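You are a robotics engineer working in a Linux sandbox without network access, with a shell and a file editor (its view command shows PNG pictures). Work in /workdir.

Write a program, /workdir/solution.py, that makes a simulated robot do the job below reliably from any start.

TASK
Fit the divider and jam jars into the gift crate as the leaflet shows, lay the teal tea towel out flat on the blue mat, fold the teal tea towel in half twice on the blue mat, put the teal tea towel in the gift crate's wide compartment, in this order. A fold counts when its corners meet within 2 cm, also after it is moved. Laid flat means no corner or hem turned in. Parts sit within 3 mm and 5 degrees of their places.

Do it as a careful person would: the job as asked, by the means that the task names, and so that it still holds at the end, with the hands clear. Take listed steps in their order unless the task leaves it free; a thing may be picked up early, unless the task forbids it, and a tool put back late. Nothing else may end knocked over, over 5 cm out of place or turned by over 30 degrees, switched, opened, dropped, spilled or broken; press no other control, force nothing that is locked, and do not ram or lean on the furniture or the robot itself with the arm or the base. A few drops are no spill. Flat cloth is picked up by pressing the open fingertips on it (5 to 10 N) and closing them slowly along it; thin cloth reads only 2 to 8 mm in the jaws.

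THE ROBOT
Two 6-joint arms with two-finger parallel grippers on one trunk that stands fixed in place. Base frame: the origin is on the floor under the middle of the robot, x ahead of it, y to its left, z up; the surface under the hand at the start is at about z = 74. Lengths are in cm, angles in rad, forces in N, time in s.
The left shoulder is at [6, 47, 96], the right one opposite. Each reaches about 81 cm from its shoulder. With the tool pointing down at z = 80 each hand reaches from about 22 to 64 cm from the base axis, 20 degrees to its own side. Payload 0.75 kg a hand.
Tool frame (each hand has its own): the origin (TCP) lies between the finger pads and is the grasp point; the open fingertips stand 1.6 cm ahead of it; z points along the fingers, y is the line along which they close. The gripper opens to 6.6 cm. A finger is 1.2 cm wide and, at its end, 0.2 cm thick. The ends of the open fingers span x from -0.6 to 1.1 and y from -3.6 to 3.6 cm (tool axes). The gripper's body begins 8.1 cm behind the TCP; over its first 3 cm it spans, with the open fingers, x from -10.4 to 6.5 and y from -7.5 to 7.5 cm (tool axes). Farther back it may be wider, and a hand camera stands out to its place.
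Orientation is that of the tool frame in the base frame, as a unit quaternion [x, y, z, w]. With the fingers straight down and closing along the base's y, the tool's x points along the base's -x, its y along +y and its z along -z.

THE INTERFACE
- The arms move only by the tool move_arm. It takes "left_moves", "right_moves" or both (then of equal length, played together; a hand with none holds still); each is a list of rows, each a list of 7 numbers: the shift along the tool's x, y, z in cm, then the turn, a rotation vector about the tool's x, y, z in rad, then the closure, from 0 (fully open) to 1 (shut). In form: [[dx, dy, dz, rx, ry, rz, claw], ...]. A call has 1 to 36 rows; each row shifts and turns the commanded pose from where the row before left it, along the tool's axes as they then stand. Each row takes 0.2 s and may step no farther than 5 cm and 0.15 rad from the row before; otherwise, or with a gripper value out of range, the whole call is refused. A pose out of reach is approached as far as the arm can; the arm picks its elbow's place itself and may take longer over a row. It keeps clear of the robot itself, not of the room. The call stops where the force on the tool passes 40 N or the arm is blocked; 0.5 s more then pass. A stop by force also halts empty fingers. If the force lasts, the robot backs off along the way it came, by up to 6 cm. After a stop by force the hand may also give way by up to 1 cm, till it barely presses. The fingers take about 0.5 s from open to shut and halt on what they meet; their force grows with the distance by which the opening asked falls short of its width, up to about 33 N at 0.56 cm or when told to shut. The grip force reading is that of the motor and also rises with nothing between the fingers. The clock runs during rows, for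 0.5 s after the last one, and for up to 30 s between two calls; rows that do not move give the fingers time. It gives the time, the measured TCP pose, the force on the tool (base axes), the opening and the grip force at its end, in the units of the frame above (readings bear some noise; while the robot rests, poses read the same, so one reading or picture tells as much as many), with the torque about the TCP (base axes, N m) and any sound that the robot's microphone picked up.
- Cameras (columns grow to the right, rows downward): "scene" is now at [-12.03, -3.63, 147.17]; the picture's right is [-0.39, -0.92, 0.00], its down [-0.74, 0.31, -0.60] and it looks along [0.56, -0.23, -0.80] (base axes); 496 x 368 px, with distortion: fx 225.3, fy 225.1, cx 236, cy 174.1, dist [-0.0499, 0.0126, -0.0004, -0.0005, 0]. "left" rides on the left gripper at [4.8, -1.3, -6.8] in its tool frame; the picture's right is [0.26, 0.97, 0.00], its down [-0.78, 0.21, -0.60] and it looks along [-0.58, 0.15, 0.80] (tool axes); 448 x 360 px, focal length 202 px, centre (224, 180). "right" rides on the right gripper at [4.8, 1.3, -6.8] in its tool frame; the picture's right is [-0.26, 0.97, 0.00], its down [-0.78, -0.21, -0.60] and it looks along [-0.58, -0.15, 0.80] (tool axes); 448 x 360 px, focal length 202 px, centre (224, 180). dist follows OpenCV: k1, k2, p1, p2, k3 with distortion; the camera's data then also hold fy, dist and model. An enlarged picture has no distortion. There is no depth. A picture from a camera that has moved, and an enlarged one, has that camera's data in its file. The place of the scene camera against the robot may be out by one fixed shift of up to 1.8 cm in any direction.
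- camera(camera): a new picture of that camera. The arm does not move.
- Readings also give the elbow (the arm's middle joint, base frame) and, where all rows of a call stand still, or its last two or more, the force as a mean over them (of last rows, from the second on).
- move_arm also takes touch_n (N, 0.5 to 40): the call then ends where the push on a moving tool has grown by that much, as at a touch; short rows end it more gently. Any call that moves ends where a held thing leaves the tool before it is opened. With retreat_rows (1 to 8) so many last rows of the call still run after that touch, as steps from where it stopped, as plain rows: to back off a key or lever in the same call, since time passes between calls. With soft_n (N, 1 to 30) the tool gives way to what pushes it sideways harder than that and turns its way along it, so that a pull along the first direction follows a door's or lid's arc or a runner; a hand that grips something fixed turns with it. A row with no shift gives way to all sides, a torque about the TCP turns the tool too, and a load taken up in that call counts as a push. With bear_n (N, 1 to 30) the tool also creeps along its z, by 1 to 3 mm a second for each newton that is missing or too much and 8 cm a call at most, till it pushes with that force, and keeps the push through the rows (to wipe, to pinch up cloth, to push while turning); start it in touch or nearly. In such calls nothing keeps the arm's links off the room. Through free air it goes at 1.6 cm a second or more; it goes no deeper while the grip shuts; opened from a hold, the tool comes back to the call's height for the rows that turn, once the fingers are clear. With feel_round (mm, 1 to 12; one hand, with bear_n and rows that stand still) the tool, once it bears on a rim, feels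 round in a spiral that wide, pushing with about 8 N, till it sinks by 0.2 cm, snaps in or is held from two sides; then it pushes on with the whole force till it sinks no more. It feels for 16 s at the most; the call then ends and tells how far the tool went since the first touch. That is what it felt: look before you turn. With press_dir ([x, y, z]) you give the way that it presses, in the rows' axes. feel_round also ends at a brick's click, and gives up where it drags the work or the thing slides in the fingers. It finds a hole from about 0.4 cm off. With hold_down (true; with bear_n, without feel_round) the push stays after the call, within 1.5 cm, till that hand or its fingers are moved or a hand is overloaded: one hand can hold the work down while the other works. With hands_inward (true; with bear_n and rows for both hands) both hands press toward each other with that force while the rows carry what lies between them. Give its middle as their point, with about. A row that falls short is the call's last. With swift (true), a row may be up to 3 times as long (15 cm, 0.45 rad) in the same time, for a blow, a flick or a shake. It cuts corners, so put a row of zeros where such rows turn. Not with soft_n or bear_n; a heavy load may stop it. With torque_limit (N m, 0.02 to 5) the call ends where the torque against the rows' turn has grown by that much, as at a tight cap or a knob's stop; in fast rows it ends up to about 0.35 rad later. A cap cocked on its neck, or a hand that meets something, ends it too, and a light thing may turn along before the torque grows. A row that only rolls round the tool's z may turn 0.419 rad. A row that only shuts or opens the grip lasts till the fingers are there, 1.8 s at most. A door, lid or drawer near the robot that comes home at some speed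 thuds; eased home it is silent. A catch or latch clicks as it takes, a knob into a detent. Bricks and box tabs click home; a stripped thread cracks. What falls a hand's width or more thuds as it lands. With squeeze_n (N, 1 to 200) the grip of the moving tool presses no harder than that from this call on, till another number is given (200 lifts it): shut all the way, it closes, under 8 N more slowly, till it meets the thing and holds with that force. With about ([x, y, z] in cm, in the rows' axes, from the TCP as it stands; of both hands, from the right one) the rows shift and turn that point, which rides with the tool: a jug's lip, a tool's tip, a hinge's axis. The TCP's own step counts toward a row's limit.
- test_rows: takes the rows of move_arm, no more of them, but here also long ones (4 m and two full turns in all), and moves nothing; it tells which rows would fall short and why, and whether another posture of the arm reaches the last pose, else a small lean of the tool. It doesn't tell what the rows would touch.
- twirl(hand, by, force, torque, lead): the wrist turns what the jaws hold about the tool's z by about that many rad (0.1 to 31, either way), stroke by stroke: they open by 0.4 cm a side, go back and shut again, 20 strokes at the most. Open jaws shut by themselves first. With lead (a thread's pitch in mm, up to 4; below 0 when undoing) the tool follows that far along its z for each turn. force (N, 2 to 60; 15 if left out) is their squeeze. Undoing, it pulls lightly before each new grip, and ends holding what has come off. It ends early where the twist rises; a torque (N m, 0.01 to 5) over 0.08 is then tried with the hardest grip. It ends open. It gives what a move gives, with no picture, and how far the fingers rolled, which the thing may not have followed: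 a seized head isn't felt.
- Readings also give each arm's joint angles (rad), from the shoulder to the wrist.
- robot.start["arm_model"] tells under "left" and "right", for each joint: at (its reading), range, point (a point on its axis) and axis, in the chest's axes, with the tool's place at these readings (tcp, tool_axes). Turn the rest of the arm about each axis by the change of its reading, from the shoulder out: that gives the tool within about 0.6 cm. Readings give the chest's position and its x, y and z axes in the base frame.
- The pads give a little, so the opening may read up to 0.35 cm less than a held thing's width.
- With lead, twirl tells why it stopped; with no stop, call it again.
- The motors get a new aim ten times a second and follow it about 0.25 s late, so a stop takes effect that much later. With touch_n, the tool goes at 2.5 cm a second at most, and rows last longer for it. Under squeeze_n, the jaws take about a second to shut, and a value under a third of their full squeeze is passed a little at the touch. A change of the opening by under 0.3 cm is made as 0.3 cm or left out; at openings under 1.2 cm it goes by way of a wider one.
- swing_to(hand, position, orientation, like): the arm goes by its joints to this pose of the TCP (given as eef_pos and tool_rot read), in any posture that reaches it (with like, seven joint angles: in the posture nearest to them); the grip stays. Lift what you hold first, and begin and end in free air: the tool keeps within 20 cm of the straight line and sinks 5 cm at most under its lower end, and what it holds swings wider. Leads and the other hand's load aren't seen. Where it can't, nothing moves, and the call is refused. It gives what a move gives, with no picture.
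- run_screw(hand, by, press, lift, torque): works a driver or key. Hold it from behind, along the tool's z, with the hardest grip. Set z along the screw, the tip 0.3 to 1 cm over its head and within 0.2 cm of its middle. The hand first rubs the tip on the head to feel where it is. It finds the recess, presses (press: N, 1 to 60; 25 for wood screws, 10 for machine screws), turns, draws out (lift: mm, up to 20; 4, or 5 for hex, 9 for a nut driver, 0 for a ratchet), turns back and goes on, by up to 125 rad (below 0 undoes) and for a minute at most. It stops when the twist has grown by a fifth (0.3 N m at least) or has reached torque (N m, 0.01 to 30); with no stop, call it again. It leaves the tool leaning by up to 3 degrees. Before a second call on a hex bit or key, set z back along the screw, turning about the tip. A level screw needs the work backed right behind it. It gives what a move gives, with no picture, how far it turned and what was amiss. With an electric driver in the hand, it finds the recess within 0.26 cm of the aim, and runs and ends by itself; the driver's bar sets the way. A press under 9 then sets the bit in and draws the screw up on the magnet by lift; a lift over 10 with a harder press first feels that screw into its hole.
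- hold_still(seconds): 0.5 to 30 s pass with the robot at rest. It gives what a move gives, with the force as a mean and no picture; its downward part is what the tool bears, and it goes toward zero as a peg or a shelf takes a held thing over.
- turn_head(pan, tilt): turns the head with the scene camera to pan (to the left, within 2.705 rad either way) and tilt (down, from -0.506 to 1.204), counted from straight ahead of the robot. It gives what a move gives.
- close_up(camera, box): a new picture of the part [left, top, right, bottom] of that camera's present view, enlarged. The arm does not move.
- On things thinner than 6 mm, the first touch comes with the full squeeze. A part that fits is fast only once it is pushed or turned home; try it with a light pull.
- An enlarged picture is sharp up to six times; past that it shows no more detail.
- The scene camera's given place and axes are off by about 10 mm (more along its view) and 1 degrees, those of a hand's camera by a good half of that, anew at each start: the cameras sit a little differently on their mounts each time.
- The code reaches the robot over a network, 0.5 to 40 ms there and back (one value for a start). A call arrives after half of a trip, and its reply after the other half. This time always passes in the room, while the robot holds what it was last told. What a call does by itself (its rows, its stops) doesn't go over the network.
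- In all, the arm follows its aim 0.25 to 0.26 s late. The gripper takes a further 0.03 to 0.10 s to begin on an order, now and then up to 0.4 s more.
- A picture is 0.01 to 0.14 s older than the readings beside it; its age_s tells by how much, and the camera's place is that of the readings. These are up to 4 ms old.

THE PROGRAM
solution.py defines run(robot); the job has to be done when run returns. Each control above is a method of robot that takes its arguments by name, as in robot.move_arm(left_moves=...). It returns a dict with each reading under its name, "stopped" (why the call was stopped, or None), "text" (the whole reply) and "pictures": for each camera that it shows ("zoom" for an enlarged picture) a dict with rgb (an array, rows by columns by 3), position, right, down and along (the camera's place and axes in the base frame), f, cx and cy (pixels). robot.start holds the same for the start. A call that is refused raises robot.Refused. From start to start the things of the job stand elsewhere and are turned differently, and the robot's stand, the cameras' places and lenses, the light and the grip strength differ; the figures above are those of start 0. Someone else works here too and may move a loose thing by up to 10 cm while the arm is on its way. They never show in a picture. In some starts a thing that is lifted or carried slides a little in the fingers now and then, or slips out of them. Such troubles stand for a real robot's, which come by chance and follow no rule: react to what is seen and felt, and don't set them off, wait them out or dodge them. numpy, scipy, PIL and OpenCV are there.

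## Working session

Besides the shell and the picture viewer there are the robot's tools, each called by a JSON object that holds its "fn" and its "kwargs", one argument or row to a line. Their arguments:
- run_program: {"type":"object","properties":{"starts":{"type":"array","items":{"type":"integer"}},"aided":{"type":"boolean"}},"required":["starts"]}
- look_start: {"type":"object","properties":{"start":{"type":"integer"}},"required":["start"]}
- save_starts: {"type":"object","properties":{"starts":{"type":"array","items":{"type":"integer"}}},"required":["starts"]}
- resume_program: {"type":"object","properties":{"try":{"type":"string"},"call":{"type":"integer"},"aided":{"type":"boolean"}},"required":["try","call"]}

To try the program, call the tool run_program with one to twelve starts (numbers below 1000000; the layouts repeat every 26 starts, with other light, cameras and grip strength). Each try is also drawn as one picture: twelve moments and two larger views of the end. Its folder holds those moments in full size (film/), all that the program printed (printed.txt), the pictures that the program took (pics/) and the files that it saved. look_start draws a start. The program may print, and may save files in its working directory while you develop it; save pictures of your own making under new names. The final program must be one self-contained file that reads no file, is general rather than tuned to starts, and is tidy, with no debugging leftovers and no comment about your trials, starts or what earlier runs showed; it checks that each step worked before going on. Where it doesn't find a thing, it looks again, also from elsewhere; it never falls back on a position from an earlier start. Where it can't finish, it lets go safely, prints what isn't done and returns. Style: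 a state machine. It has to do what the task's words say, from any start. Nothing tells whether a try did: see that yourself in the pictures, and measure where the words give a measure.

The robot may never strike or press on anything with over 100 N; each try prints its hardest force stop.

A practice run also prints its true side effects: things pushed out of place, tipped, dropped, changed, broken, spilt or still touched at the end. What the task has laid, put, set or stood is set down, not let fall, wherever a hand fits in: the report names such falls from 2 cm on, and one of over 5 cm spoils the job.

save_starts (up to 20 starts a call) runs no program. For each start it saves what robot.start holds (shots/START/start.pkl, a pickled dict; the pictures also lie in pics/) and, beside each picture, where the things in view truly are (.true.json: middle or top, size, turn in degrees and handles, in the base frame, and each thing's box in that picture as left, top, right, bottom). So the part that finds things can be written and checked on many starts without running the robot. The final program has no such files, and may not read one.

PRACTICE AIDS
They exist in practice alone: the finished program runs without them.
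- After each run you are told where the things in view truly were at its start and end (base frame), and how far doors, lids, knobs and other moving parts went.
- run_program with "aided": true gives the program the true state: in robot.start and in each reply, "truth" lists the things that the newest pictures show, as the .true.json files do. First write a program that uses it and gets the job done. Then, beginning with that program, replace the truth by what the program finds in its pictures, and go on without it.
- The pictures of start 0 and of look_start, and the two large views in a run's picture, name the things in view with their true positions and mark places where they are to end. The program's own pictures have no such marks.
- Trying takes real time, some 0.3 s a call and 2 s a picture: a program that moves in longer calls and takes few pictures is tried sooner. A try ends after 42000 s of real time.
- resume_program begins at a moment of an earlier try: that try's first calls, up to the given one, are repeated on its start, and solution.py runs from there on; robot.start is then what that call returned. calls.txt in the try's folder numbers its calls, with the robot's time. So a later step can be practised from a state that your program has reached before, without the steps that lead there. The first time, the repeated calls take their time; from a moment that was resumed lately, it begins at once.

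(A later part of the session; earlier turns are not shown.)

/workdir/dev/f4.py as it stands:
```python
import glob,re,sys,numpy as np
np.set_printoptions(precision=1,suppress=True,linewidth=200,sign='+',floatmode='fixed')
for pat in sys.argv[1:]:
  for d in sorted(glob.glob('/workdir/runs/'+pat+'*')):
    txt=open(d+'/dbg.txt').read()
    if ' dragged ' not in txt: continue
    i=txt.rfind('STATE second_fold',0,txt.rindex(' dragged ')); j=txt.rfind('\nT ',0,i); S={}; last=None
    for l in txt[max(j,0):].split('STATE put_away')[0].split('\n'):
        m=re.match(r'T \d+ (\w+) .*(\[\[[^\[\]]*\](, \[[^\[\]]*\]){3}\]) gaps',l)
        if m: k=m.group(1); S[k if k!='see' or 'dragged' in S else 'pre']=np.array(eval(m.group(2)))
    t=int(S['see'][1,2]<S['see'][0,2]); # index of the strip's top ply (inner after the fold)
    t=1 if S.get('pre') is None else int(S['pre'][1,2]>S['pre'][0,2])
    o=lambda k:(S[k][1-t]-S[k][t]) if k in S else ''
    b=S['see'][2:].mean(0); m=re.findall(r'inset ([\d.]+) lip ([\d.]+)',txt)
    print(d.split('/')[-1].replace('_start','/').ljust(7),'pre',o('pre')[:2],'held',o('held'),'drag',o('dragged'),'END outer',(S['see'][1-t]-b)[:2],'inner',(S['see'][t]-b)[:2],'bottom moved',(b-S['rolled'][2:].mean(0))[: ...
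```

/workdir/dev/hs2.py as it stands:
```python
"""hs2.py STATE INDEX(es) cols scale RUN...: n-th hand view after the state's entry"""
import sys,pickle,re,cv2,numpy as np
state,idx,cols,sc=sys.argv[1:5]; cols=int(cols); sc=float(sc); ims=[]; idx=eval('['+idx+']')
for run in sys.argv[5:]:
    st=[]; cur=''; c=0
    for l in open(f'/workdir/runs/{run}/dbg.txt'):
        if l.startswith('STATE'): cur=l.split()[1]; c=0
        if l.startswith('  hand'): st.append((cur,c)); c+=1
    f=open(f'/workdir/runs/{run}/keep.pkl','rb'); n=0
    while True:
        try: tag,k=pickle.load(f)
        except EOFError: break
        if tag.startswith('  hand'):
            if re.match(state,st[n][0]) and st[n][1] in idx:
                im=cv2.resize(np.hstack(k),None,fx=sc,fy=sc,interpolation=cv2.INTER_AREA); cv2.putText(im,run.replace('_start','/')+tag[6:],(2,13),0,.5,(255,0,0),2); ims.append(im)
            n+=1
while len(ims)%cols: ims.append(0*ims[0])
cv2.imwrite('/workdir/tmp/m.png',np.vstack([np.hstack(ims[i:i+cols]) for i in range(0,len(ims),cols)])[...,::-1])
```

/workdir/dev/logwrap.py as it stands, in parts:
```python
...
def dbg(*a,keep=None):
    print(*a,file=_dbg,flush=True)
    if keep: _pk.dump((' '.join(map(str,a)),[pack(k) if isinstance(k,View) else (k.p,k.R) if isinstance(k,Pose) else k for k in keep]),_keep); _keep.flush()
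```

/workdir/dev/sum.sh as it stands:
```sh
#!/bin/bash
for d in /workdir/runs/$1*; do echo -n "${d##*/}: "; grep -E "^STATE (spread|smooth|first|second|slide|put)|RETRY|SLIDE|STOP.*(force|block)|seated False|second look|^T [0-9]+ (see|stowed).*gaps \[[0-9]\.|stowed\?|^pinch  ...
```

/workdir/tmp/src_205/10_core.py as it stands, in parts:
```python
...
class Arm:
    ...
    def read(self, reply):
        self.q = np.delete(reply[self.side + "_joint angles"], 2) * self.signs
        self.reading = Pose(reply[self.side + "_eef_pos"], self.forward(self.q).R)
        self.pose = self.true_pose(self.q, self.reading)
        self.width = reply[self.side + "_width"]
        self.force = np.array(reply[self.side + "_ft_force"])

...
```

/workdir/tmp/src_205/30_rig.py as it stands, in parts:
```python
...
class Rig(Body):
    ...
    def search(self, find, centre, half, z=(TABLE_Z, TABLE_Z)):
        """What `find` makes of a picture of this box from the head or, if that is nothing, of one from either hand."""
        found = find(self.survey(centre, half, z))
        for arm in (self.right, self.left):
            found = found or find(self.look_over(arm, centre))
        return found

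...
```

{"fn": "run_program", "kwargs": {
  "starts": [1,2,7,10,14,15,16,17,18,20,21,22],
  "aided": true
}}

```text
start 1: the program ran to its end; ended at 524 s after 362 calls; force stops 0; side effects: none; picture: runs/210_start1/film.png
truly, at the start (base frame, cm): crate divider middle [37.8, -46.5, 77.0], turned -14.0 degrees; strawberry jam jar middle [50.3, -44.9, 78.0], turned -14.0 degrees; quince jam jar middle [45.0, -39.2, 78.0], turned -14.0 degrees; gooseberry jam jar middle [48.2, -53.7, 78.0], turned -14.0 degrees; rhubarb jam jar middle [40.8, -56.3, 78.0], turned -14.0 degrees; blackberry jam jar middle [42.9, -47.8, 78.0], turned -14.0 degrees; teal tea towel middle [44.0, 20.8, 75.5], its own corners [[54.7, 6.0, 74.1], [65.0, 19.7, 74.1], [24.6, 19.6, 74.1], [32.3, 9.9, 74.1]], 37% lying open; blue mat top [45.0, -7.0, 74.0], turned -90.0 degrees; gift crate's wide compartment top [43.7, -47.9, 74.6], turned -14.0 degrees; gift crate middle [40.2, -47.1, 76.1], turned -14.0 degrees
truly, at the end (base frame, cm): crate divider middle [32.7, -45.4, 77.0], turned -13.0 degrees; strawberry jam jar middle [26.9, -54.8, 78.0], turned -14.0 degrees; quince jam jar middle [28.0, -49.8, 78.0], turned -13.0 degrees; gooseberry jam jar middle [29.3, -44.6, 78.0], turned -13.0 degrees; rhubarb jam jar middle [30.5, -39.5, 78.0], turned -14.0 degrees; blackberry jam jar middle [31.6, -34.3, 78.0], turned -13.0 degrees; teal tea towel middle [42.8, -47.6, 75.1], its own corners [[34.3, -57.3, 75.8], [34.4, -57.2, 75.6], [32.6, -57.0, 74.8], [32.1, -55.9, 74.7]], 26% lying open; blue mat top [45.0, -7.0, 74.0], turned -90.0 degrees; gift crate's wide compartment top [43.5, -47.9, 74.6], turned -13.0 degrees; gift crate middle [40.0, -47.1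, 76.1], turned -13.0 degrees
Done.

start 2: the program ran to its end; ended at 147 s after 102 calls; force stops 0; side effects: none; picture: runs/210_start2/film.png
truly, at the start (base frame, cm): crate divider middle [50.6, -40.5, 77.0], turned -5.0 degrees; strawberry jam jar middle [62.7, -37.0, 78.0], turned -5.0 degrees; quince jam jar middle [56.6, -32.2, 78.0], turned -5.0 degrees; gooseberry jam jar middle [62.0, -45.9, 78.0], turned -5.0 degrees; rhubarb jam jar middle [55.2, -49.7, 78.0], turned -5.0 degrees; blackberry jam jar middle [55.9, -40.9, 78.0], turned -5.0 degrees; teal tea towel middle [47.5, 28.4, 75.5], its own corners [[52.0, 10.7, 74.1], [66.6, 19.8, 74.1], [28.9, 34.3, 74.1], [33.5, 22.2, 74.1]], 37% lying open; blue mat top [45.0, 3.0, 74.0], turned -90.0 degrees; gift crate's wide compartment top [56.7, -41.0, 74.6], turned -5.0 degrees; gift crate middle [53.1, -40.7, 76.1], turned -5.0 degrees
truly, at the end (base frame, cm): crate divider middle [42.7, -39.8, 77.9], turned 175.0 degrees; strawberry jam jar middle [62.8, -37.0, 78.0], turned -5.0 degrees; quince jam jar middle [56.7, -32.2, 78.0], turned -5.0 degrees; gooseberry jam jar middle [62.1, -46.0, 78.0], turned -5.0 degrees; rhubarb jam jar middle [55.2, -49.7, 78.0], turned -5.0 degrees; blackberry jam jar middle [56.0, -40.9, 78.0], turned -5.0 degrees; teal tea towel middle [47.5, 28.4, 75.5], its own corners [[52.0, 10.7, 74.1], [66.6, 19.8, 74.1], [28.9, 34.3, 74.1], [33.5, 22.2, 74.1]], 37% lying open; blue mat top [45.0, 3.0, 74.0], turned -90.0 degrees; gift crate's wide compartment top [56.7, -41.0, 74.6], turned -5.0 degrees; gift crate middle [53.2, -40.7, 76.1], turned -5.0 degrees
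place_divider: a part slipped out of the fingers
place_divider: the divider is not where it was
place_divider: the divider is not where it was
place_divider: the grip missed
place_divider: the divider is not where it was
place_divider: the divider is not where it was
place_divider: the divider is not where it was
place_divider: the divider is not where it was
Not done: fit the divider, fit the jars, lay the towel out flat, fold the towel, fold the towel again, put the towel in the crate

start 7: the program ran to its end; ended at 525 s after 353 calls; force stops 0; side effects: none; picture: runs/210_start7/film.png
truly, at the start (base frame, cm): crate divider middle [53.8, -39.8, 77.0], turned -86.0 degrees; strawberry jam jar middle [59.1, -51.3, 78.0], turned -86.0 degrees; quince jam jar middle [63.0, -44.5, 78.0], turned -86.0 degrees; gooseberry jam jar middle [50.2, -51.9, 78.0], turned -86.0 degrees; rhubarb jam jar middle [45.4, -45.7, 78.0], turned -86.0 degrees; blackberry jam jar middle [54.2, -45.1, 78.0], turned -86.0 degrees; teal tea towel middle [40.3, 27.7, 75.4], its own corners [[51.6, 13.1, 74.1], [61.3, 27.3, 74.1], [20.9, 25.6, 74.1], [29.0, 16.1, 74.1]], 37% lying open; blue mat top [45.0, 3.0, 74.0], turned -90.0 degrees; gift crate's wide compartment top [54.2, -45.9, 74.6], turned -86.0 degrees; gift crate middle [54.0, -42.3, 76.1], turned -86.0 degrees
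truly, at the end (base frame, cm): crate divider middle [53.4, -34.6, 77.0], turned -86.0 degrees; strawberry jam jar middle [42.8, -31.9, 78.0], turned -86.0 degrees; quince jam jar middle [48.0, -31.4, 78.0], turned -86.0 degrees; gooseberry jam jar middle [53.2, -31.0, 78.0], turned -86.0 degrees; rhubarb jam jar middle [58.6, -30.7, 78.0], turned -86.0 degrees; blackberry jam jar middle [63.9, -30.1, 78.0], turned -86.0 degrees; teal tea towel middle [54.0, -45.5, 74.9], its own corners [[42.7, -39.6, 75.2], [42.4, -39.1, 75.0], [41.9, -39.6, 74.8], [42.0, -39.0, 74.7]], 26% lying open; blue mat top [45.0, 3.0, 74.0], turned -90.0 degrees; gift crate's wide compartment top [54.3, -45.7, 74.6], turned -86.0 degrees; gift crate middle [54.0, -42.1, 76.1], turned -86.0 degrees
Done.

start 10: the program ran to its end; ended at 524 s after 349 calls; force stops 0; side effects: none; picture: runs/210_start10/film.png
truly, at the start (base frame, cm): crate divider middle [47.2, -48.4, 77.0], turned 140.0 degrees; strawberry jam jar middle [35.3, -44.3, 78.0], turned 140.0 degrees; quince jam jar middle [37.5, -51.7, 78.0], turned 140.0 degrees; gooseberry jam jar middle [41.1, -37.4, 78.0], turned 140.0 degrees; rhubarb jam jar middle [48.8, -38.3, 78.0], turned 140.0 degrees; blackberry jam jar middle [43.2, -45.0, 78.0], turned 140.0 degrees; teal tea towel middle [44.0, 22.9, 75.5], its own corners [[47.5, 5.0, 74.1], [62.6, 13.2, 74.1], [25.8, 29.9, 74.1], [29.7, 17.5, 74.1]], 37% lying open; blue mat top [45.0, -7.0, 74.0], turned -90.0 degrees; gift crate's wide compartment top [42.6, -44.5, 74.6], turned 140.0 degrees; gift crate middle [45.3, -46.8, 76.1], turned 140.0 degrees
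truly, at the end (base frame, cm): crate divider middle [51.4, -51.8, 77.0], turned 140.0 degrees; strawberry jam jar middle [60.9, -45.9, 78.0], turned 140.0 degrees; quince jam jar middle [57.5, -50.1, 78.0], turned 140.0 degrees; gooseberry jam jar middle [54.1, -54.2, 78.0], turned 140.0 degrees; rhubarb jam jar middle [50.7, -58.2, 78.0], turned 140.0 degrees; blackberry jam jar middle [47.2, -62.2, 78.0], turned 140.0 degrees; teal tea towel middle [42.5, -45.2, 75.2], its own corners [[31.0, -51.1, 76.4], [30.9, -51.1, 75.9], [29.6, -49.4, 75.1], [29.7, -48.8, 74.7]], 26% lying open; blue mat top [45.0, -7.0, 74.0], turned -90.0 degrees; gift crate's wide compartment top [42.8, -44.6, 74.6], turned 140.0 degrees; gift crate middle [45.5, -46.9, 76.1], turned 140.0 degrees
Done.

start 14: the program ran to its end; ended at 442 s after 311 calls; force stops 0; side effects: none; picture: runs/210_start14/film.png
truly, at the start (base frame, cm): crate divider middle [44.6, -43.8, 77.0], turned -80.0 degrees; strawberry jam jar middle [51.0, -54.7, 78.0], turned -80.0 degrees; quince jam jar middle [54.1, -47.6, 78.0], turned -80.0 degrees; gooseberry jam jar middle [42.1, -56.2, 78.0], turned -80.0 degrees; rhubarb jam jar middle [36.8, -50.5, 78.0], turned -80.0 degrees; blackberry jam jar middle [45.5, -49.1, 78.0], turned -80.0 degrees; teal tea towel middle [41.7, 20.7, 75.5], its own corners [[52.9, 6.2, 74.1], [62.7, 20.2, 74.1], [22.3, 18.9, 74.1], [30.9, 9.3, 74.1]], 37% lying open; blue mat top [45.0, -7.0, 74.0], turned -90.0 degrees; gift crate's wide compartment top [45.6, -49.8, 74.6], turned -80.0 degrees; gift crate middle [45.0, -46.3, 76.1], turned -80.0 degrees
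truly, at the end (base frame, cm): crate divider middle [43.6, -38.5, 77.0], turned -80.0 degrees; strawberry jam jar middle [32.6, -36.9, 78.0], turned -74.0 degrees; quince jam jar middle [37.9, -35.8, 78.0], turned -80.0 degrees; gooseberry jam jar middle [43.2, -35.0, 78.0], turned -80.0 degrees; rhubarb jam jar middle [48.3, -34.2, 78.0], turned -81.0 degrees; blackberry jam jar middle [53.6, -33.3, 78.0], turned -80.0 degrees; teal tea towel middle [38.3, 9.1, 74.4], its own corners [[32.8, -2.4, 74.5], [32.2, -2.5, 74.3], [30.1, -1.4, 74.3], [30.0, -1.6, 74.1]], 27% lying open; blue mat top [45.0, -7.0, 74.0], turned -90.0 degrees; gift crate's wide compartment top [45.5, -49.5, 74.6], turned -80.0 degrees; gift crate middle [44.9, -46.0, 76.1], turned -80.0 degrees
place_divider: a part slipped out of the fingers
place_jars: a part slipped out of the fingers
Not done: fold the towel again, put the towel in the crate

start 15: the program ran to its end; ended at 526 s after 348 calls; force stops 0; side effects: none; picture: runs/210_start15/film.png
truly, at the start (base frame, cm): crate divider middle [51.0, -53.6, 77.0], turned 111.0 degrees; strawberry jam jar middle [42.5, -44.3, 78.0], turned 111.0 degrees; quince jam jar middle [40.9, -51.9, 78.0], turned 111.0 degrees; gooseberry jam jar middle [50.9, -41.0, 78.0], turned 111.0 degrees; rhubarb jam jar middle [57.3, -45.5, 78.0], turned 111.0 degrees; blackberry jam jar middle [49.1, -48.7, 78.0], turned 111.0 degrees; teal tea towel middle [47.2, 18.5, 75.5], its own corners [[54.6, 1.9, 74.1], [67.5, 13.2, 74.1], [27.9, 21.2, 74.1], [34.3, 10.1, 74.1]], 37% lying open; blue mat top [45.0, -7.0, 74.0], turned -90.0 degrees; gift crate's wide compartment top [48.8, -48.0, 74.6], turned 111.0 degrees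; gift crate middle [50.1, -51.3, 76.1], turned 111.0 degrees
truly, at the end (base frame, cm): crate divider middle [53.6, -58.9, 77.0], turned 112.0 degrees; strawberry jam jar middle [64.7, -58.1, 78.0], turned 112.0 degrees; quince jam jar middle [59.7, -60.3, 78.0], turned 112.0 degrees; gooseberry jam jar middle [54.8, -62.0, 78.0], turned 112.0 degrees; rhubarb jam jar middle [49.8, -64.1, 78.0], turned 112.0 degrees; blackberry jam jar middle [45.0, -66.0, 78.0], turned 112.0 degrees; teal tea towel middle [38.1, 8.3, 74.4], its own corners [[32.0, -3.2, 74.7], [32.0, -3.3, 74.4], [30.2, -2.4, 74.3], [30.0, -2.7, 74.1]], 27% lying open; blue mat top [45.0, -7.0, 74.0], turned -90.0 degrees; gift crate's wide compartment top [49.3, -48.5, 74.6], turned 112.0 degrees; gift crate middle [50.7, -51.8, 76.1], turned 112.0 degrees
place_jars: the red jar does not go into its pocket
Not done: fold the towel again, put the towel in the crate

start 16: the program ran to its end; ended at 577 s after 398 calls; force stops 0; side effects: none; picture: runs/210_start16/film.png
truly, at the start (base frame, cm): crate divider middle [47.0, -41.7, 77.0], turned -99.0 degrees; strawberry jam jar middle [49.7, -54.1, 78.0], turned -99.0 degrees; quince jam jar middle [54.9, -48.3, 78.0], turned -99.0 degrees; gooseberry jam jar middle [40.8, -52.7, 78.0], turned -99.0 degrees; rhubarb jam jar middle [37.5, -45.7, 78.0], turned -99.0 degrees; blackberry jam jar middle [46.2, -47.0, 78.0], turned -99.0 degrees; teal tea towel middle [42.2, 23.7, 75.5], its own corners [[54.1, 9.9, 74.1], [63.2, 24.4, 74.1], [23.0, 20.7, 74.1], [32.5, 12.0, 74.1]], 37% lying open; blue mat top [40.0, -2.0, 74.0], turned -90.0 degrees; gift crate's wide compartment top [46.1, -47.7, 74.6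], turned -99.0 degrees; gift crate middle [46.6, -44.2, 76.1], turned -99.0 degrees
truly, at the end (base frame, cm): crate divider middle [47.6, -36.6, 77.0], turned -98.0 degrees; strawberry jam jar middle [37.6, -31.5, 78.0], turned -99.0 degrees; quince jam jar middle [43.0, -32.4, 78.0], turned -99.0 degrees; gooseberry jam jar middle [48.2, -33.1, 78.0], turned -98.0 degrees; rhubarb jam jar middle [53.6, -33.8, 78.0], turned -98.0 degrees; blackberry jam jar middle [58.7, -34.5, 78.0], turned -98.0 degrees; teal tea towel middle [46.2, -48.1, 75.0], its own corners [[56.5, -56.0, 75.2], [56.5, -56.2, 75.0], [55.8, -57.2, 74.8], [55.6, -57.4, 74.7]], 26% lying open; blue mat top [40.0, -2.0, 74.0], turned -90.0 degrees; gift crate's wide compartment top [46.1, -47.6, 74.6], turned -98.0 degrees; gift crate middle [46.6, -44.1, 76.1], turned -98.0 degrees
place_jars: the red jar does not go into its pocket
Done.

start 17: the program ran to its end; ended at 498 s after 340 calls; force stops 0; side effects: none; picture: runs/210_start17/film.png
truly, at the start (base frame, cm): crate divider middle [43.0, -48.0, 77.0], turned -90.0 degrees; strawberry jam jar middle [47.5, -59.8, 78.0], turned -90.0 degrees; quince jam jar middle [51.8, -53.3, 78.0], turned -90.0 degrees; gooseberry jam jar middle [38.5, -59.8, 78.0], turned -90.0 degrees; rhubarb jam jar middle [34.2, -53.3, 78.0], turned -90.0 degrees; blackberry jam jar middle [43.0, -53.3, 78.0], turned -90.0 degrees; teal tea towel middle [42.7, 16.1, 75.4], its own corners [[50.3, -0.6, 74.1], [63.0, 10.9, 74.1], [23.4, 18.5, 74.1], [29.5, 7.2, 74.1]], 37% lying open; blue mat top [45.0, -7.0, 74.0], turned -90.0 degrees; gift crate's wide compartment top [43.0, -54.1, 74.6], turned -90.0 degrees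; gift crate middle [43.0, -50.5, 76.1], turned -90.0 degrees
truly, at the end (base frame, cm): crate divider middle [42.9, -42.7, 77.0], turned -90.0 degrees; strawberry jam jar middle [32.4, -39.1, 78.0], turned -90.0 degrees; quince jam jar middle [37.6, -38.9, 78.0], turned -90.0 degrees; gooseberry jam jar middle [43.0, -38.9, 78.0], turned -90.0 degrees; rhubarb jam jar middle [48.4, -39.0, 78.0], turned -90.0 degrees; blackberry jam jar middle [53.6, -39.1, 78.0], turned -90.0 degrees; teal tea towel middle [43.3, -53.8, 75.0], its own corners [[32.2, -47.1, 75.2], [32.2, -46.7, 75.0], [31.9, -46.7, 74.8], [32.4, -46.3, 74.7]], 26% lying open; blue mat top [45.0, -7.0, 74.0], turned -90.0 degrees; gift crate's wide compartment top [43.0, -53.8, 74.6], turned -90.0 degrees; gift crate middle [43.0, -50.2, 76.1], turned -90.0 degrees
Done.

start 18: the program ran to its end; ended at 530 s after 360 calls; force stops 0; side effects: none; picture: runs/210_start18/film.png
truly, at the start (base frame, cm): crate divider middle [49.2, -42.7, 77.0], turned -95.0 degrees; strawberry jam jar middle [52.7, -54.8, 78.0], turned -95.0 degrees; quince jam jar middle [57.5, -48.7, 78.0], turned -95.0 degrees; gooseberry jam jar middle [43.7, -54.1, 78.0], turned -95.0 degrees; rhubarb jam jar middle [40.0, -47.3, 78.0], turned -95.0 degrees; blackberry jam jar middle [48.8, -48.0, 78.0], turned -95.0 degrees; teal tea towel middle [46.9, 21.2, 75.5], its own corners [[58.9, 7.4, 74.1], [67.8, 22.0, 74.1], [27.6, 18.2, 74.1], [37.3, 9.4, 74.1]], 37% lying open; blue mat top [45.0, -7.0, 74.0], turned -90.0 degrees; gift crate's wide compartment top [48.7, -48.8, 74.6], turned -95.0 degrees; gift crate middle [49.0, -45.2, 76.1], turned -95.0 degrees
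truly, at the end (base frame, cm): crate divider middle [49.4, -37.6, 77.0], turned -95.0 degrees; strawberry jam jar middle [39.2, -33.1, 78.0], turned -94.0 degrees; quince jam jar middle [44.5, -33.5, 78.0], turned -94.0 degrees; gooseberry jam jar middle [49.9, -34.0, 78.0], turned -94.0 degrees; rhubarb jam jar middle [55.0, -34.4, 78.0], turned -94.0 degrees; blackberry jam jar middle [60.5, -34.9, 78.0], turned -95.0 degrees; teal tea towel middle [49.5, -49.7, 75.4], its own corners [[59.5, -57.5, 75.2], [59.6, -57.5, 75.0], [59.7, -57.7, 74.9], [59.5, -57.7, 74.7]], 24% lying open; blue mat top [45.0, -7.0, 74.0], turned -90.0 degrees; gift crate's wide compartment top [48.6, -48.7, 74.6], turned -95.0 degrees; gift crate middle [48.9, -45.1, 76.1], turned -95.0 degrees
place_jars: the purple jar is not where it was
Done.

start 20: the program ran to its end; ended at 513 s after 347 calls; force stops 0; side effects: none; picture: runs/210_start20/film.png
truly, at the start (base frame, cm): crate divider middle [46.2, -43.5, 77.0], turned -104.0 degrees; strawberry jam jar middle [47.7, -56.0, 78.0], turned -104.0 degrees; quince jam jar middle [53.4, -50.8, 78.0], turned -104.0 degrees; gooseberry jam jar middle [39.0, -53.8, 78.0], turned -104.0 degrees; rhubarb jam jar middle [36.4, -46.5, 78.0], turned -104.0 degrees; blackberry jam jar middle [44.9, -48.6, 78.0], turned -104.0 degrees; teal tea towel middle [41.5, 23.2, 75.5], its own corners [[53.9, 9.8, 74.1], [62.4, 24.6, 74.1], [22.3, 19.5, 74.1], [32.1, 11.0, 74.1]], 37% lying open; blue mat top [40.0, -7.0, 74.0], turned -90.0 degrees; gift crate's wide compartment top [44.7, -49.4, 74.6], turned -104.0 degrees; gift crate middle [45.6, -45.9, 76.1], turned -104.0 degrees
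truly, at the end (base frame, cm): crate divider middle [47.5, -38.4, 77.0], turned -104.0 degrees; strawberry jam jar middle [38.2, -32.4, 78.0], turned -104.0 degrees; quince jam jar middle [43.2, -33.7, 78.0], turned -100.0 degrees; gooseberry jam jar middle [48.5, -34.9, 78.0], turned -103.0 degrees; rhubarb jam jar middle [53.5, -36.1, 78.0], turned -104.0 degrees; blackberry jam jar middle [58.7, -37.4, 78.0], turned -104.0 degrees; teal tea towel middle [45.8, -49.6, 75.2], its own corners [[55.0, -58.7, 75.2], [55.1, -58.9, 75.0], [54.7, -59.6, 74.8], [54.3, -59.7, 74.7]], 25% lying open; blue mat top [40.0, -7.0, 74.0], turned -90.0 degrees; gift crate's wide compartment top [44.9, -49.2, 74.6], turned -104.0 degrees; gift crate middle [45.7, -45.7, 76.1], turned -104.0 degrees
place_jars: a part slipped out of the fingers
Done.

start 21: the program ran to its end; ended at 511 s after 339 calls; force stops 0; side effects: none; picture: runs/210_start21/film.png
truly, at the start (base frame, cm): crate divider middle [43.0, -38.0, 77.0], turned -90.0 degrees; strawberry jam jar middle [47.5, -49.8, 78.0], turned -90.0 degrees; quince jam jar middle [51.8, -43.3, 78.0], turned -90.0 degrees; gooseberry jam jar middle [38.5, -49.8, 78.0], turned -90.0 degrees; rhubarb jam jar middle [34.2, -43.3, 78.0], turned -90.0 degrees; blackberry jam jar middle [43.0, -43.3, 78.0], turned -90.0 degrees; teal tea towel middle [45.4, 29.4, 75.5], its own corners [[58.3, 16.5, 74.1], [66.2, 31.7, 74.1], [26.4, 24.9, 74.1], [36.3, 16.7, 74.1]], 37% lying open; blue mat top [45.0, 3.0, 74.0], turned -90.0 degrees; gift crate's wide compartment top [43.0, -44.1, 74.6], turned -90.0 degrees; gift crate middle [43.0, -40.5, 76.1], turned -90.0 degrees
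truly, at the end (base frame, cm): crate divider middle [43.1, -32.7, 77.0], turned -90.0 degrees; strawberry jam jar middle [32.6, -29.2, 78.0], turned -90.0 degrees; quince jam jar middle [37.8, -29.1, 78.0], turned -90.0 degrees; gooseberry jam jar middle [43.3, -29.2, 78.0], turned -90.0 degrees; rhubarb jam jar middle [48.5, -29.1, 78.0], turned -90.0 degrees; blackberry jam jar middle [53.9, -29.0, 78.0], turned -90.0 degrees; teal tea towel middle [41.4, -44.1, 75.7], its own corners [[54.6, -50.4, 75.0], [55.0, -50.4, 74.8], [54.2, -50.6, 74.7], [35.1, -44.7, 76.1]], 23% lying open; blue mat top [45.0, 3.0, 74.0], turned -90.0 degrees; gift crate's wide compartment top [43.2, -43.8, 74.6], turned -90.0 degrees; gift crate middle [43.2, -40.2, 76.1], turned -90.0 degrees
Done.

start 22: the program ran to its end; ended at 420 s after 292 calls; force stops 0; side effects: none; picture: runs/210_start22/film.png
truly, at the start (base frame, cm): crate divider middle [41.5, -48.3, 77.0], turned 91.0 degrees; strawberry jam jar middle [36.9, -36.6, 78.0], turned 91.0 degrees; quince jam jar middle [32.7, -43.1, 78.0], turned 91.0 degrees; gooseberry jam jar middle [45.9, -36.4, 78.0], turned 91.0 degrees; rhubarb jam jar middle [50.3, -42.9, 78.0], turned 91.0 degrees; blackberry jam jar middle [41.5, -43.0, 78.0], turned 91.0 degrees; teal tea towel middle [42.3, 21.4, 75.4], its own corners [[56.6, 10.0, 74.1], [62.8, 26.0, 74.1], [23.8, 15.1, 74.1], [35.0, 8.0, 74.1]], 37% lying open; blue mat top [45.0, -7.0, 74.0], turned -90.0 degrees; gift crate middle [41.5, -45.8, 76.1], turned 91.0 degrees
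truly, at the end (base frame, cm): crate divider middle [41.5, -53.6, 77.0], turned 91.0 degrees; strawberry jam jar middle [52.2, -57.2, 78.0], turned 91.0 degrees; quince jam jar middle [46.9, -57.1, 78.0], turned 91.0 degrees; gooseberry jam jar middle [41.7, -57.3, 78.0], turned 91.0 degrees; rhubarb jam jar middle [36.3, -57.2, 78.0], turned 91.0 degrees; blackberry jam jar middle [31.1, -57.5, 78.0], turned 91.0 degrees; teal tea towel middle [38.2, 7.0, 74.4], its own corners [[32.3, -4.9, 74.8], [31.9, -5.1, 74.3], [30.4, -3.4, 74.3], [30.3, -3.6, 74.1]], 27% lying open; blue mat top [45.0, -7.0, 74.0], turned -90.0 degrees; gift crate's wide compartment top [41.4, -42.5, 74.6], turned 91.0 degrees; gift crate middle [41.5, -46.1, 76.1], turned 91.0 degrees
Not done: fold the towel again, put the towel in the crate
```

```bash
cd /workdir; python3 dev/f4.py 210; bash dev/sum.sh 210
```

```text
210/1   pre [-0.2 +0.4] held [-0.4 +0.4 -0.3] drag [-0.2 +0.5 +0.3] END outer [+1.4 +0.3] inner [+2.0 +0.4] bottom moved [+0.0 -2.9] ('7.6', '1.8')
210/10  pre [-0.1 +0.1] held [+0.0 +0.0 -0.2] drag [+0.1 +0.5 -0.3] END outer [+1.7 -0.8] inner [+1.8 -0.7] bottom moved [+0.3 -3.5] ('6.6', '2.5')
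210/14  pre [+0.1 +0.2] held [+1.1 +0.1 +0.0] drag [+1.1 +0.2 +0.2] END outer [+2.7 -0.9] inner [+2.2 -1.0] bottom moved [-0.1 +0.2] ('6.7', '2.9')
210/15  pre [+0.0 +0.2] held [+0.1 +0.1 -0.3] drag [+0.1 +0.7 -0.3] END outer [+1.9 -0.7] inner [+1.9 -0.8] bottom moved [+0.0 -0.0] ('7.3', '2.5')
210/16  pre [+0.2 +0.2] held [+0.1 +0.1 -0.2] drag [+0.3 +0.8 -0.5] END outer [+1.0 -0.5] inner [+0.8 -0.5] bottom moved [+0.2 -6.6] ('6.5', '2.0')
210/17  pre [+0.1 +0.3] held [+0.1 +0.2 -0.4] drag [+0.1 +0.1 +0.0] END outer [+0.0 +0.4] inner [-0.1 +0.3] bottom moved [-0.0 -3.5] ('6.4', '2.1')
210/18  pre [-0.1 +0.0] held [+0.0 +0.0 -0.2] drag [+0.0 +0.1 -0.1] END outer [+0.6 -0.3] inner [+0.4 -0.4] bottom moved [-0.1 -3.3] ('6.6', '2.2')
210/20  pre [-0.1 -0.1] held [+0.0 -0.2 -0.2] drag [+0.0 +0.5 -0.3] END outer [+0.9 -0.3] inner [+0.9 -0.6] bottom moved [+0.1 -3.4] ('6.3', '2.2')
210/21  pre [+0.0 +0.1] held [+0.1 +0.0 -0.3] drag [+0.0 +0.3 -0.2] END outer [+0.2 -0.2] inner [+0.3 -0.5] bottom moved [ -0.2 -10.9] ('6.3', '1.8')
210/22  pre [+0.0 +0.2] held [+0.0 +0.1 -0.2] drag [+0.1 +0.3 -0.2] END outer [+1.9 -1.4] inner [+1.5 -1.6] bottom moved [+0.1 -1.2] ('7.1', '2.1')
210/7   pre [+0.3 +0.1] held [+0.3 +0.2 -0.3] drag [+0.3 +0.2 +0.0] END outer [+0.1 +0.7] inner [-0.2 +0.6] bottom moved [ +0.2 -11.5] ('6.3', '2.1')
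210_start1: spread 187;spread 198;smooth 230;smooth 243;first_fold 256;[0.5,0.4];second_fold 276;w0.25;[0.5,0.4,2.1,2.3,2.0,2.3];slide_back 306;[0.6,0.3,2.0,2.3,1.9,2.4];put_away 316;w0.39;stowed? 165 0.0 0.060;END [0.2,1.2,2.8,2.0,2.0,2.8]; jarF=0
210_start10: spread 197;spread 208;first_fold 240;[0.2,0.3];second_fold 260;w0.27;[0.2,0.3,2.0,1.9,1.9,1.9];slide_back 290;[0.2,0.4,2.0,1.9,1.9,2.0];put_away 300;w0.39;stowed? 168 0.0 0.075;stowed? 152 0.0 0.012;END [0.5,0.7,3.1,2.3,2.6,2.9]; jarF=2
210_start14: RETRY place_divider a part slipped out of the fingers;RETRY place_jars a part slipped out of the fingers;spread 216;spread 227;first_fold 259;[0.2,0.3];second_fold 280;w0.32;[0.6,0.3,2.9,2.4,2.9,2.4]; jarF=1
210_start15: seated False [-7.97  0.03  7.09];RETRY place_jars the red jar does not go into its pocket;spread 254;spread 265;first_fold 297;[0.3,0.4];second_fold 317;w0.25;[0.3,0.4,2.1,2.0,2.0,2.1]; jarF=4
210_start16: RETRY place_jars the red jar does not go into its pocket;spread 249;spread 260;first_fold 292;[0.3,0.2];second_fold 312;w0.29;[0.3,0.2,1.1,1.1,1.3,0.9];slide_back 342;[0.3,0.2,1.1,1.0,1.3,0.9];put_away 352;w0.42;stowed? 160 0.0 0.023;END [0.3,0.3,1.7,1.2,1.4,1.5]; jarF=6
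210_start17: spread 191;spread 202;first_fold 234;[0.3,0.2];second_fold 254;w0.22;[0.5,0.3,0.9,0.3,0.7,0.4];slide_back 284;[0.5,0.3,0.9,0.3,0.7,0.5];put_away 294;w0.39;stowed? 160 0.0 0.021;END [0.4,0.6,1.0,0.4,0.6,0.5]; jarF=1
210_start18: RETRY place_jars the purple jar is not where it was;spread 208;spread 219;first_fold 251;[0.2,0.4];second_fold 271;w0.3;[0.4,0.4,0.8,0.7,0.8,0.6];slide_back 301;[0.2,0.4,0.8,0.6,0.7,0.6];put_away 311;w0.42;stowed? 165 0.0 0.106;stowed? 151 0.0 0.015;END [0.2,0.3,0.5,0.2,0.4,0.4]; jarF=2
210_start2: RETRY place_divider a part slipped out of the fingers;RETRY place_divider the divider is not where it was;RETRY place_divider the divider is not where it was;RETRY place_divider the grip missed;RETRY place_divider the divider is not where it was;RETRY place_divider the divider is not where it was;RETRY place_divider the divider is not where it was;RETRY place_divider the divider is not where it was; jarF=0
210_start20: RETRY place_jars a part slipped out of the fingers;spread 197;spread 208;first_fold 240;[0.2,0.3];second_fold 261;w0.28;[0.4,0.3,1.1,1.1,1.0,1.2];slide_back 291;[0.3,0.3,1.0,1.1,0.9,1.1];put_away 301;w0.37;stowed? 169 0.0 0.061;END [0.3,0.4,1.3,0.8,1.0,1.2]; jarF=0
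210_start21: spread 186;spread 197;first_fold 230;[0.2,0.5];second_fold 250;w0.25;[0.4,0.5,0.5,0.8,0.5,0.5];slide_back 280;[0.4,0.5,0.5,0.8,0.5,0.5];put_away 290;w0.34;stowed? 154 0.0 0.148;stowed? 180 0.0 0.029;END [0.4,0.8,0.5]; jarF=0
210_start22: spread 197;spread 208;first_fold 240;[0.3,0.4];second_fold 261;w0.27;[0.7,0.3,2.5,2.3,2.5,2.2]; jarF=2
210_start7: spread 191;spread 202;smooth 234;first_fold 247;[0.3,0.3];second_fold 267;w0.24;[0.4,0.4,1.0,0.5,0.6,0.8];slide_back 297;[0.4,0.4,1.0,0.6,0.7,0.9];put_away 307;w0.37;stowed? 150 0.0 0.026;END [0.6,0.6,1.0,0.7,0.9,0.5]; jarF=1
```

```bash
cd /workdir; python3 dev/hs2.py second_fold 1,2,3 3 0.62 210_start1 210_start10 210_start14 210_start15 210_start22 210_start17 210_start7; for s in 1 10 14 15 22 17 7; do echo $s; sed -n '/STATE second_fold/,/STATE slide/p' runs/210_start$s/dbg.txt | grep -E "^T .* (over|held|down|see)|^pinch|inset" | sed -E 's/w [0-9.]+ [0-9.]+ top [0-9.]+ open [0-9.]+//; s/box \[\[.*\]\] \[\[/[[/; s/gaps.*//' | cut -c1-150; done
```

```text
1
pinch left 1.46 [ 0.09 -0.83  0.17] lean 0.00
T 286 over  [[29.7, 41.6, 72.6], [30.0, 41.6, 73.3], [29.8, -3.4, 74.3], [29.8, -3.2, 74.1]] 
pinch 0.25 [35.94 40.62 74.18]
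T 290 held  [[29.7, 42.2, 73.6], [30.1, 41.8, 73.9], [29.8, -3.4, 74.3], [29.8, -3.2, 74.1]] 
  inset 7.6 lip 1.8 [ 0. -1.]
T 299 down  [[31.4, -1.6, 76.3], [32.0, -1.5, 76.0], [29.8, -2.6, 74.3], [29.8, -2.4, 74.1]] 
T 306 see  [[31.1, -1.5, 75.5], [31.6, -1.4, 75.3], [29.6, -1.9, 74.3], [29.6, -1.6, 74.1]] 
10
pinch left 1.53 [ 0.49 -0.63  0.25] lean 0.00
T 270 over  [[29.6, 41.8, 72.5], [29.7, 42.2, 73.1], [31.1, -2.8, 74.3], [31.0, -3.0, 74.1]] 
pinch 0.27 [35.37 40.28 74.48]
T 274 held  [[29.9, 42.5, 74.1], [29.9, 42.5, 74.3], [31.1, -2.8, 74.3], [31.0, -3.0, 74.1]] 
  inset 6.6 lip 2.5 [ 0.05 -1.  ]
T 283 down  [[32.3, 2.0, 77.3], [33.1, -1.8, 76.9], [31.2, -2.7, 74.3], [31.1, -2.9, 74.1]] 
T 290 see  [[32.9, -3.5, 74.6], [32.9, -3.4, 74.4], [31.2, -2.6, 74.3], [31.1, -2.8, 74.1]] 
14
pinch left 1.45 [ 0.47 -0.17  0.22] lean 0.00
T 290 over  [[29.5, 42.1, 72.1], [29.4, 42.3, 72.7], [30.3, -2.3, 74.3], [30.1, -2.6, 74.1]] 
pinch 0.32 [35.19 40.23 74.34]
T 294 held  [[30.8, 43.3, 74.4], [29.7, 43.2, 74.4], [30.2, -2.0, 74.3], [30.1, -2.2, 74.1]] 
  inset 6.7 lip 2.9 [ 0.03 -1.  ]
T 303 down  [[32.3, 1.3, 78.0], [32.4, -0.7, 76.9], [30.2, -1.5, 74.3], [30.0, -1.7, 74.1]] 
T 310 see  [[32.8, -2.4, 74.5], [32.2, -2.5, 74.3], [30.1, -1.4, 74.3], [30.0, -1.6, 74.1]] 
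15
pinch left 1.47 [ 0.33 -0.61  0.27] lean 0.00
T 327 over  [[29.7, 41.9, 72.3], [29.8, 42.3, 73.1], [30.1, -2.7, 74.3], [30.0, -2.9, 74.1]] 
pinch 0.25 [35.62 40.29 74.52]
T 331 held  [[30.0, 42.7, 73.9], [29.9, 42.6, 74.2], [30.1, -2.7, 74.3], [30.0, -2.9, 74.1]] 
  inset 7.3 lip 2.5 [ 0.02 -1.  ]
T 340 down  [[31.6, 1.4, 76.9], [32.2, -1.4, 77.1], [30.2, -2.6, 74.3], [30.1, -2.8, 74.1]] 
T 347 see  [[32.0, -3.2, 74.7], [32.0, -3.3, 74.4], [30.2, -2.4, 74.3], [30.0, -2.7, 74.1]] 
22
pinch left 1.47 [ 0.16 -0.78  0.23] lean 0.00
T 271 over  [[30.0, 41.8, 72.5], [30.0, 42.1, 73.1], [30.2, -2.8, 74.3], [30.1, -3.1, 74.1]] 
pinch 0.27 [35.88 40.62 74.29]
T 275 held  [[30.1, 42.6, 73.9], [30.1, 42.5, 74.1], [30.2, -2.8, 74.3], [30.1, -3.1, 74.1]] 
  inset 7.1 lip 2.1 [ 0.02 -1.  ]
T 284 down  [[31.6, 0.3, 77.3], [32.2, -1.3, 77.5], [30.4, -2.3, 74.3], [30.3, -2.6, 74.1]] 
T 291 see  [[32.3, -4.9, 74.8], [31.9, -5.1, 74.3], [30.4, -3.4, 74.3], [30.3, -3.6, 74.1]] 
17
pinch left 1.4 [-0.05 -1.2   0.01] lean 0.00
T 264 over  [[30.2, 41.6, 72.6], [30.1, 41.9, 73.5], [30.5, -3.2, 74.2], [30.7, -3.2, 74.1]] 
pinch 0.22 [36.19 40.67 74.14]
T 268 held  [[30.2, 42.3, 73.7], [30.1, 42.1, 74.1], [30.5, -3.2, 74.2], [30.7, -3.2, 74.1]] 
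  inset 6.4 lip 2.1 [ 0.02 -1.  ]
T 277 down  [[30.8, -0.3, 76.4], [30.9, -1.3, 75.5], [30.5, -1.9, 74.3], [30.7, -1.9, 74.1]] 
T 284 see  [[30.5, -1.5, 74.9], [30.5, -1.6, 74.4], [30.4, -1.9, 74.3], [30.6, -1.9, 74.1]] 
7
pinch left 1.48 [ 0.11 -1.1   0.13] lean 0.00
T 277 over  [[29.8, 51.7, 72.6], [29.5, 52.0, 73.5], [30.3, 6.9, 74.3], [30.2, 6.6, 74.1]] 
pinch 0.24 [35.95 50.74 74.24]
T 281 held  [[29.8, 52.5, 73.9], [29.5, 52.3, 74.2], [30.3, 6.9, 74.3], [30.2, 6.6, 74.1]] 
  inset 6.3 lip 2.1 [ 0.03 -1.  ]
T 290 down  [[30.6, 8.3, 76.2], [30.4, 7.9, 75.6], [30.3, 7.3, 74.3], [30.1, 7.0, 74.1]] 
T 297 see  [[30.3, 7.9, 74.6], [30.0, 7.8, 74.4], [30.2, 7.4, 74.3], [30.1, 7.1, 74.1]] 
```

View /workdir/tmp/m.png

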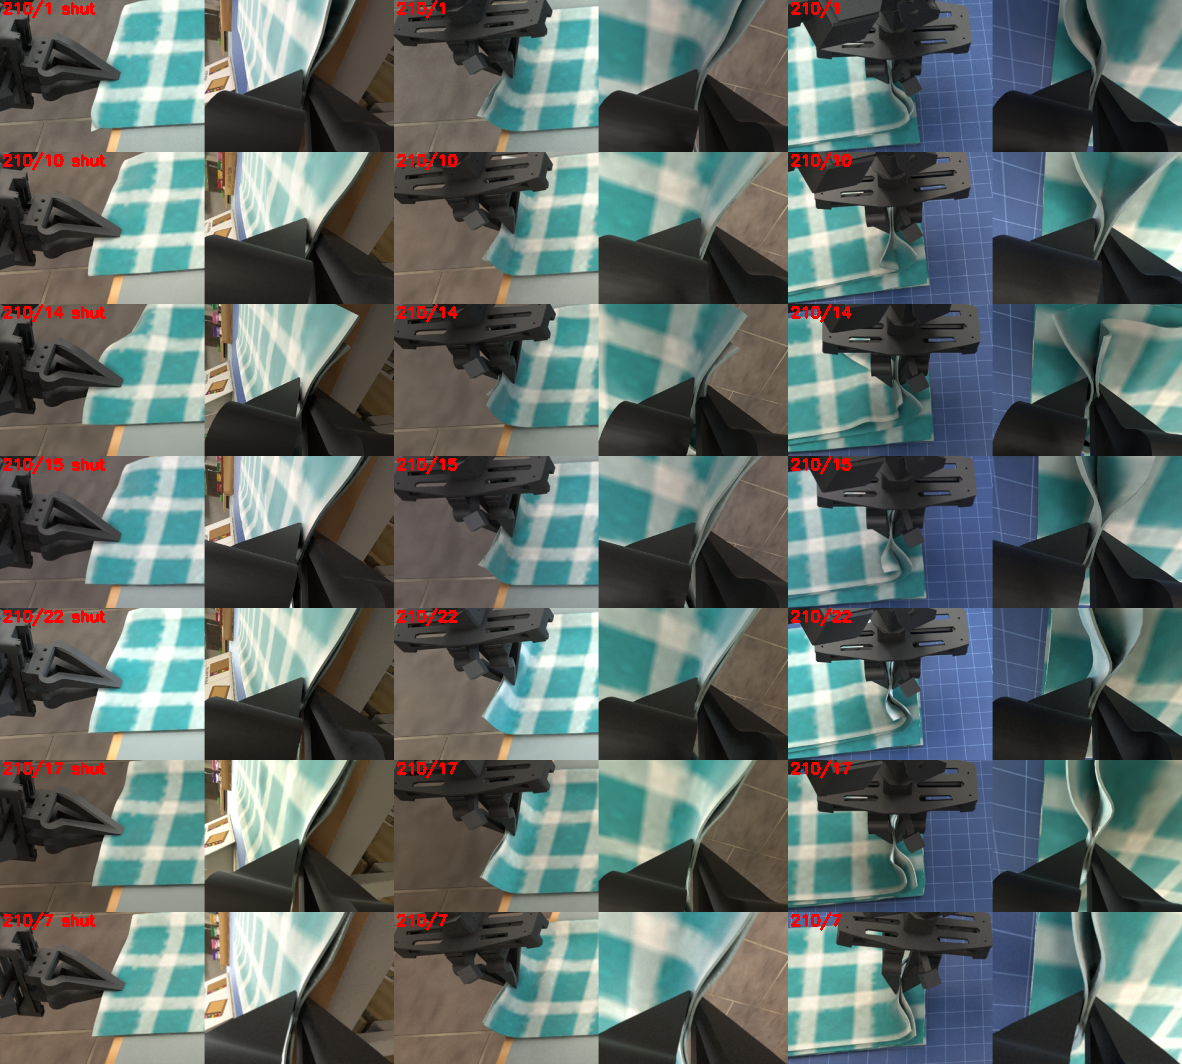

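```bash
cd /workdir && python3 - <<'E'
import re,glob,numpy as np
np.set_printoptions(precision=1,suppress=True)
for d in sorted(glob.glob('runs/210_*')):
    t=open(d+'/dbg.txt').read()
    if ' over ' not in t or '  edge ' not in t: continue
    T=lambda k:np.array(eval(re.findall(r'T \d+ %s .*(\[\[[^\[\]]*\](?:, \[[^\[\]]*\]){3}\]) gaps'%k,t)[0]))
    m=re.search(r'  edge ([\d.]+) \[(.*?)\] \[(.*?)\]',t); e=float(m[1]); mat=np.array(m[2].split(),float); q=np.array(m[3].split(),float).reshape(4,2)
    tip=np.array(re.search(r'\npinch 0\.\d+ \[(.*?)\]',t)[1].split(),float); H=T('held'); O=T('over')
    print(d[9:].ljust(8),'edge-mat %.2f'%(e-mat[1]),'near err %.1f'%(q[0,0]-H[:2,0].mean()),'right corner err',q[2]-O[2:,:2].mean(0),'tip-cmd',tip-[q[0,0]+6,e+.9,74.1],'true over %.1f'%(H[:2,1].mean()-e),'seen',q[:2,1]-e,'bite %.1f'%(H[:2,1].mean()-tip[1]),re.search('lip (\S+)',t)[1])
E
```

```text
start1   edge-mat 46.80 near err 0.2 right corner err [0.  0.2] tip-cmd [-0.2 -0.2  0.1] true over 2.1 seen [2.  1.9] bite 1.4 1.8
start10  edge-mat 46.80 near err -0.5 right corner err [-0.2 -0.2] tip-cmd [ 0.  -0.3  0.4] true over 2.8 seen [1.9 1. ] bite 2.2 2.5
start14  edge-mat 46.80 near err -0.9 right corner err [ 0.2 -0.2] tip-cmd [-0.2 -0.2  0.2] true over 3.7 seen [1.7 0.8] bite 3.0 2.9
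start15  edge-mat 46.80 near err -0.3 right corner err [-0.1 -0.2] tip-cmd [ 0.  -0.3  0.4] true over 3.0 seen [1.8 1.8] bite 2.4 2.5
start16  edge-mat 46.80 near err -0.5 right corner err [-0.8 -0. ] tip-cmd [-0.  -0.   0.1] true over 2.8 seen [0.7 0.5] bite 1.9 2.0
start17  edge-mat 46.80 near err 0.1 right corner err [-0.2  0.2] tip-cmd [-0.1 -0.   0. ] true over 2.4 seen [1.  1.8] bite 1.5 2.1
start18  edge-mat 46.80 near err 0.3 right corner err [ 0.5 -0. ] tip-cmd [ 0.2 -0.1  0.2] true over 2.8 seen [1.1 0.8] bite 2.0 2.2
start20  edge-mat 46.80 near err -0.7 right corner err [-0.1  0.2] tip-cmd [-0.1 -0.1  0.2] true over 2.5 seen [1.7 1.3] bite 1.7 2.2
start21  edge-mat 46.80 near err -0.4 right corner err [-0.1  0.4] tip-cmd [-0.   0.   0.2] true over 2.1 seen [1.3 1.2] bite 1.2 1.8
start22  edge-mat 46.80 near err -0.2 right corner err [-0.  -0.1] tip-cmd [ 0.  -0.1  0.2] true over 2.7 seen [1.8 1.5] bite 1.9 2.1
start7   edge-mat 46.80 near err 0.3 right corner err [0.3 0. ] tip-cmd [ 0.  -0.   0.1] true over 2.5 seen [1.5 2.9] bite 1.7 2.1<stdin>:9: SyntaxWarning: invalid escape sequence '\S'
```

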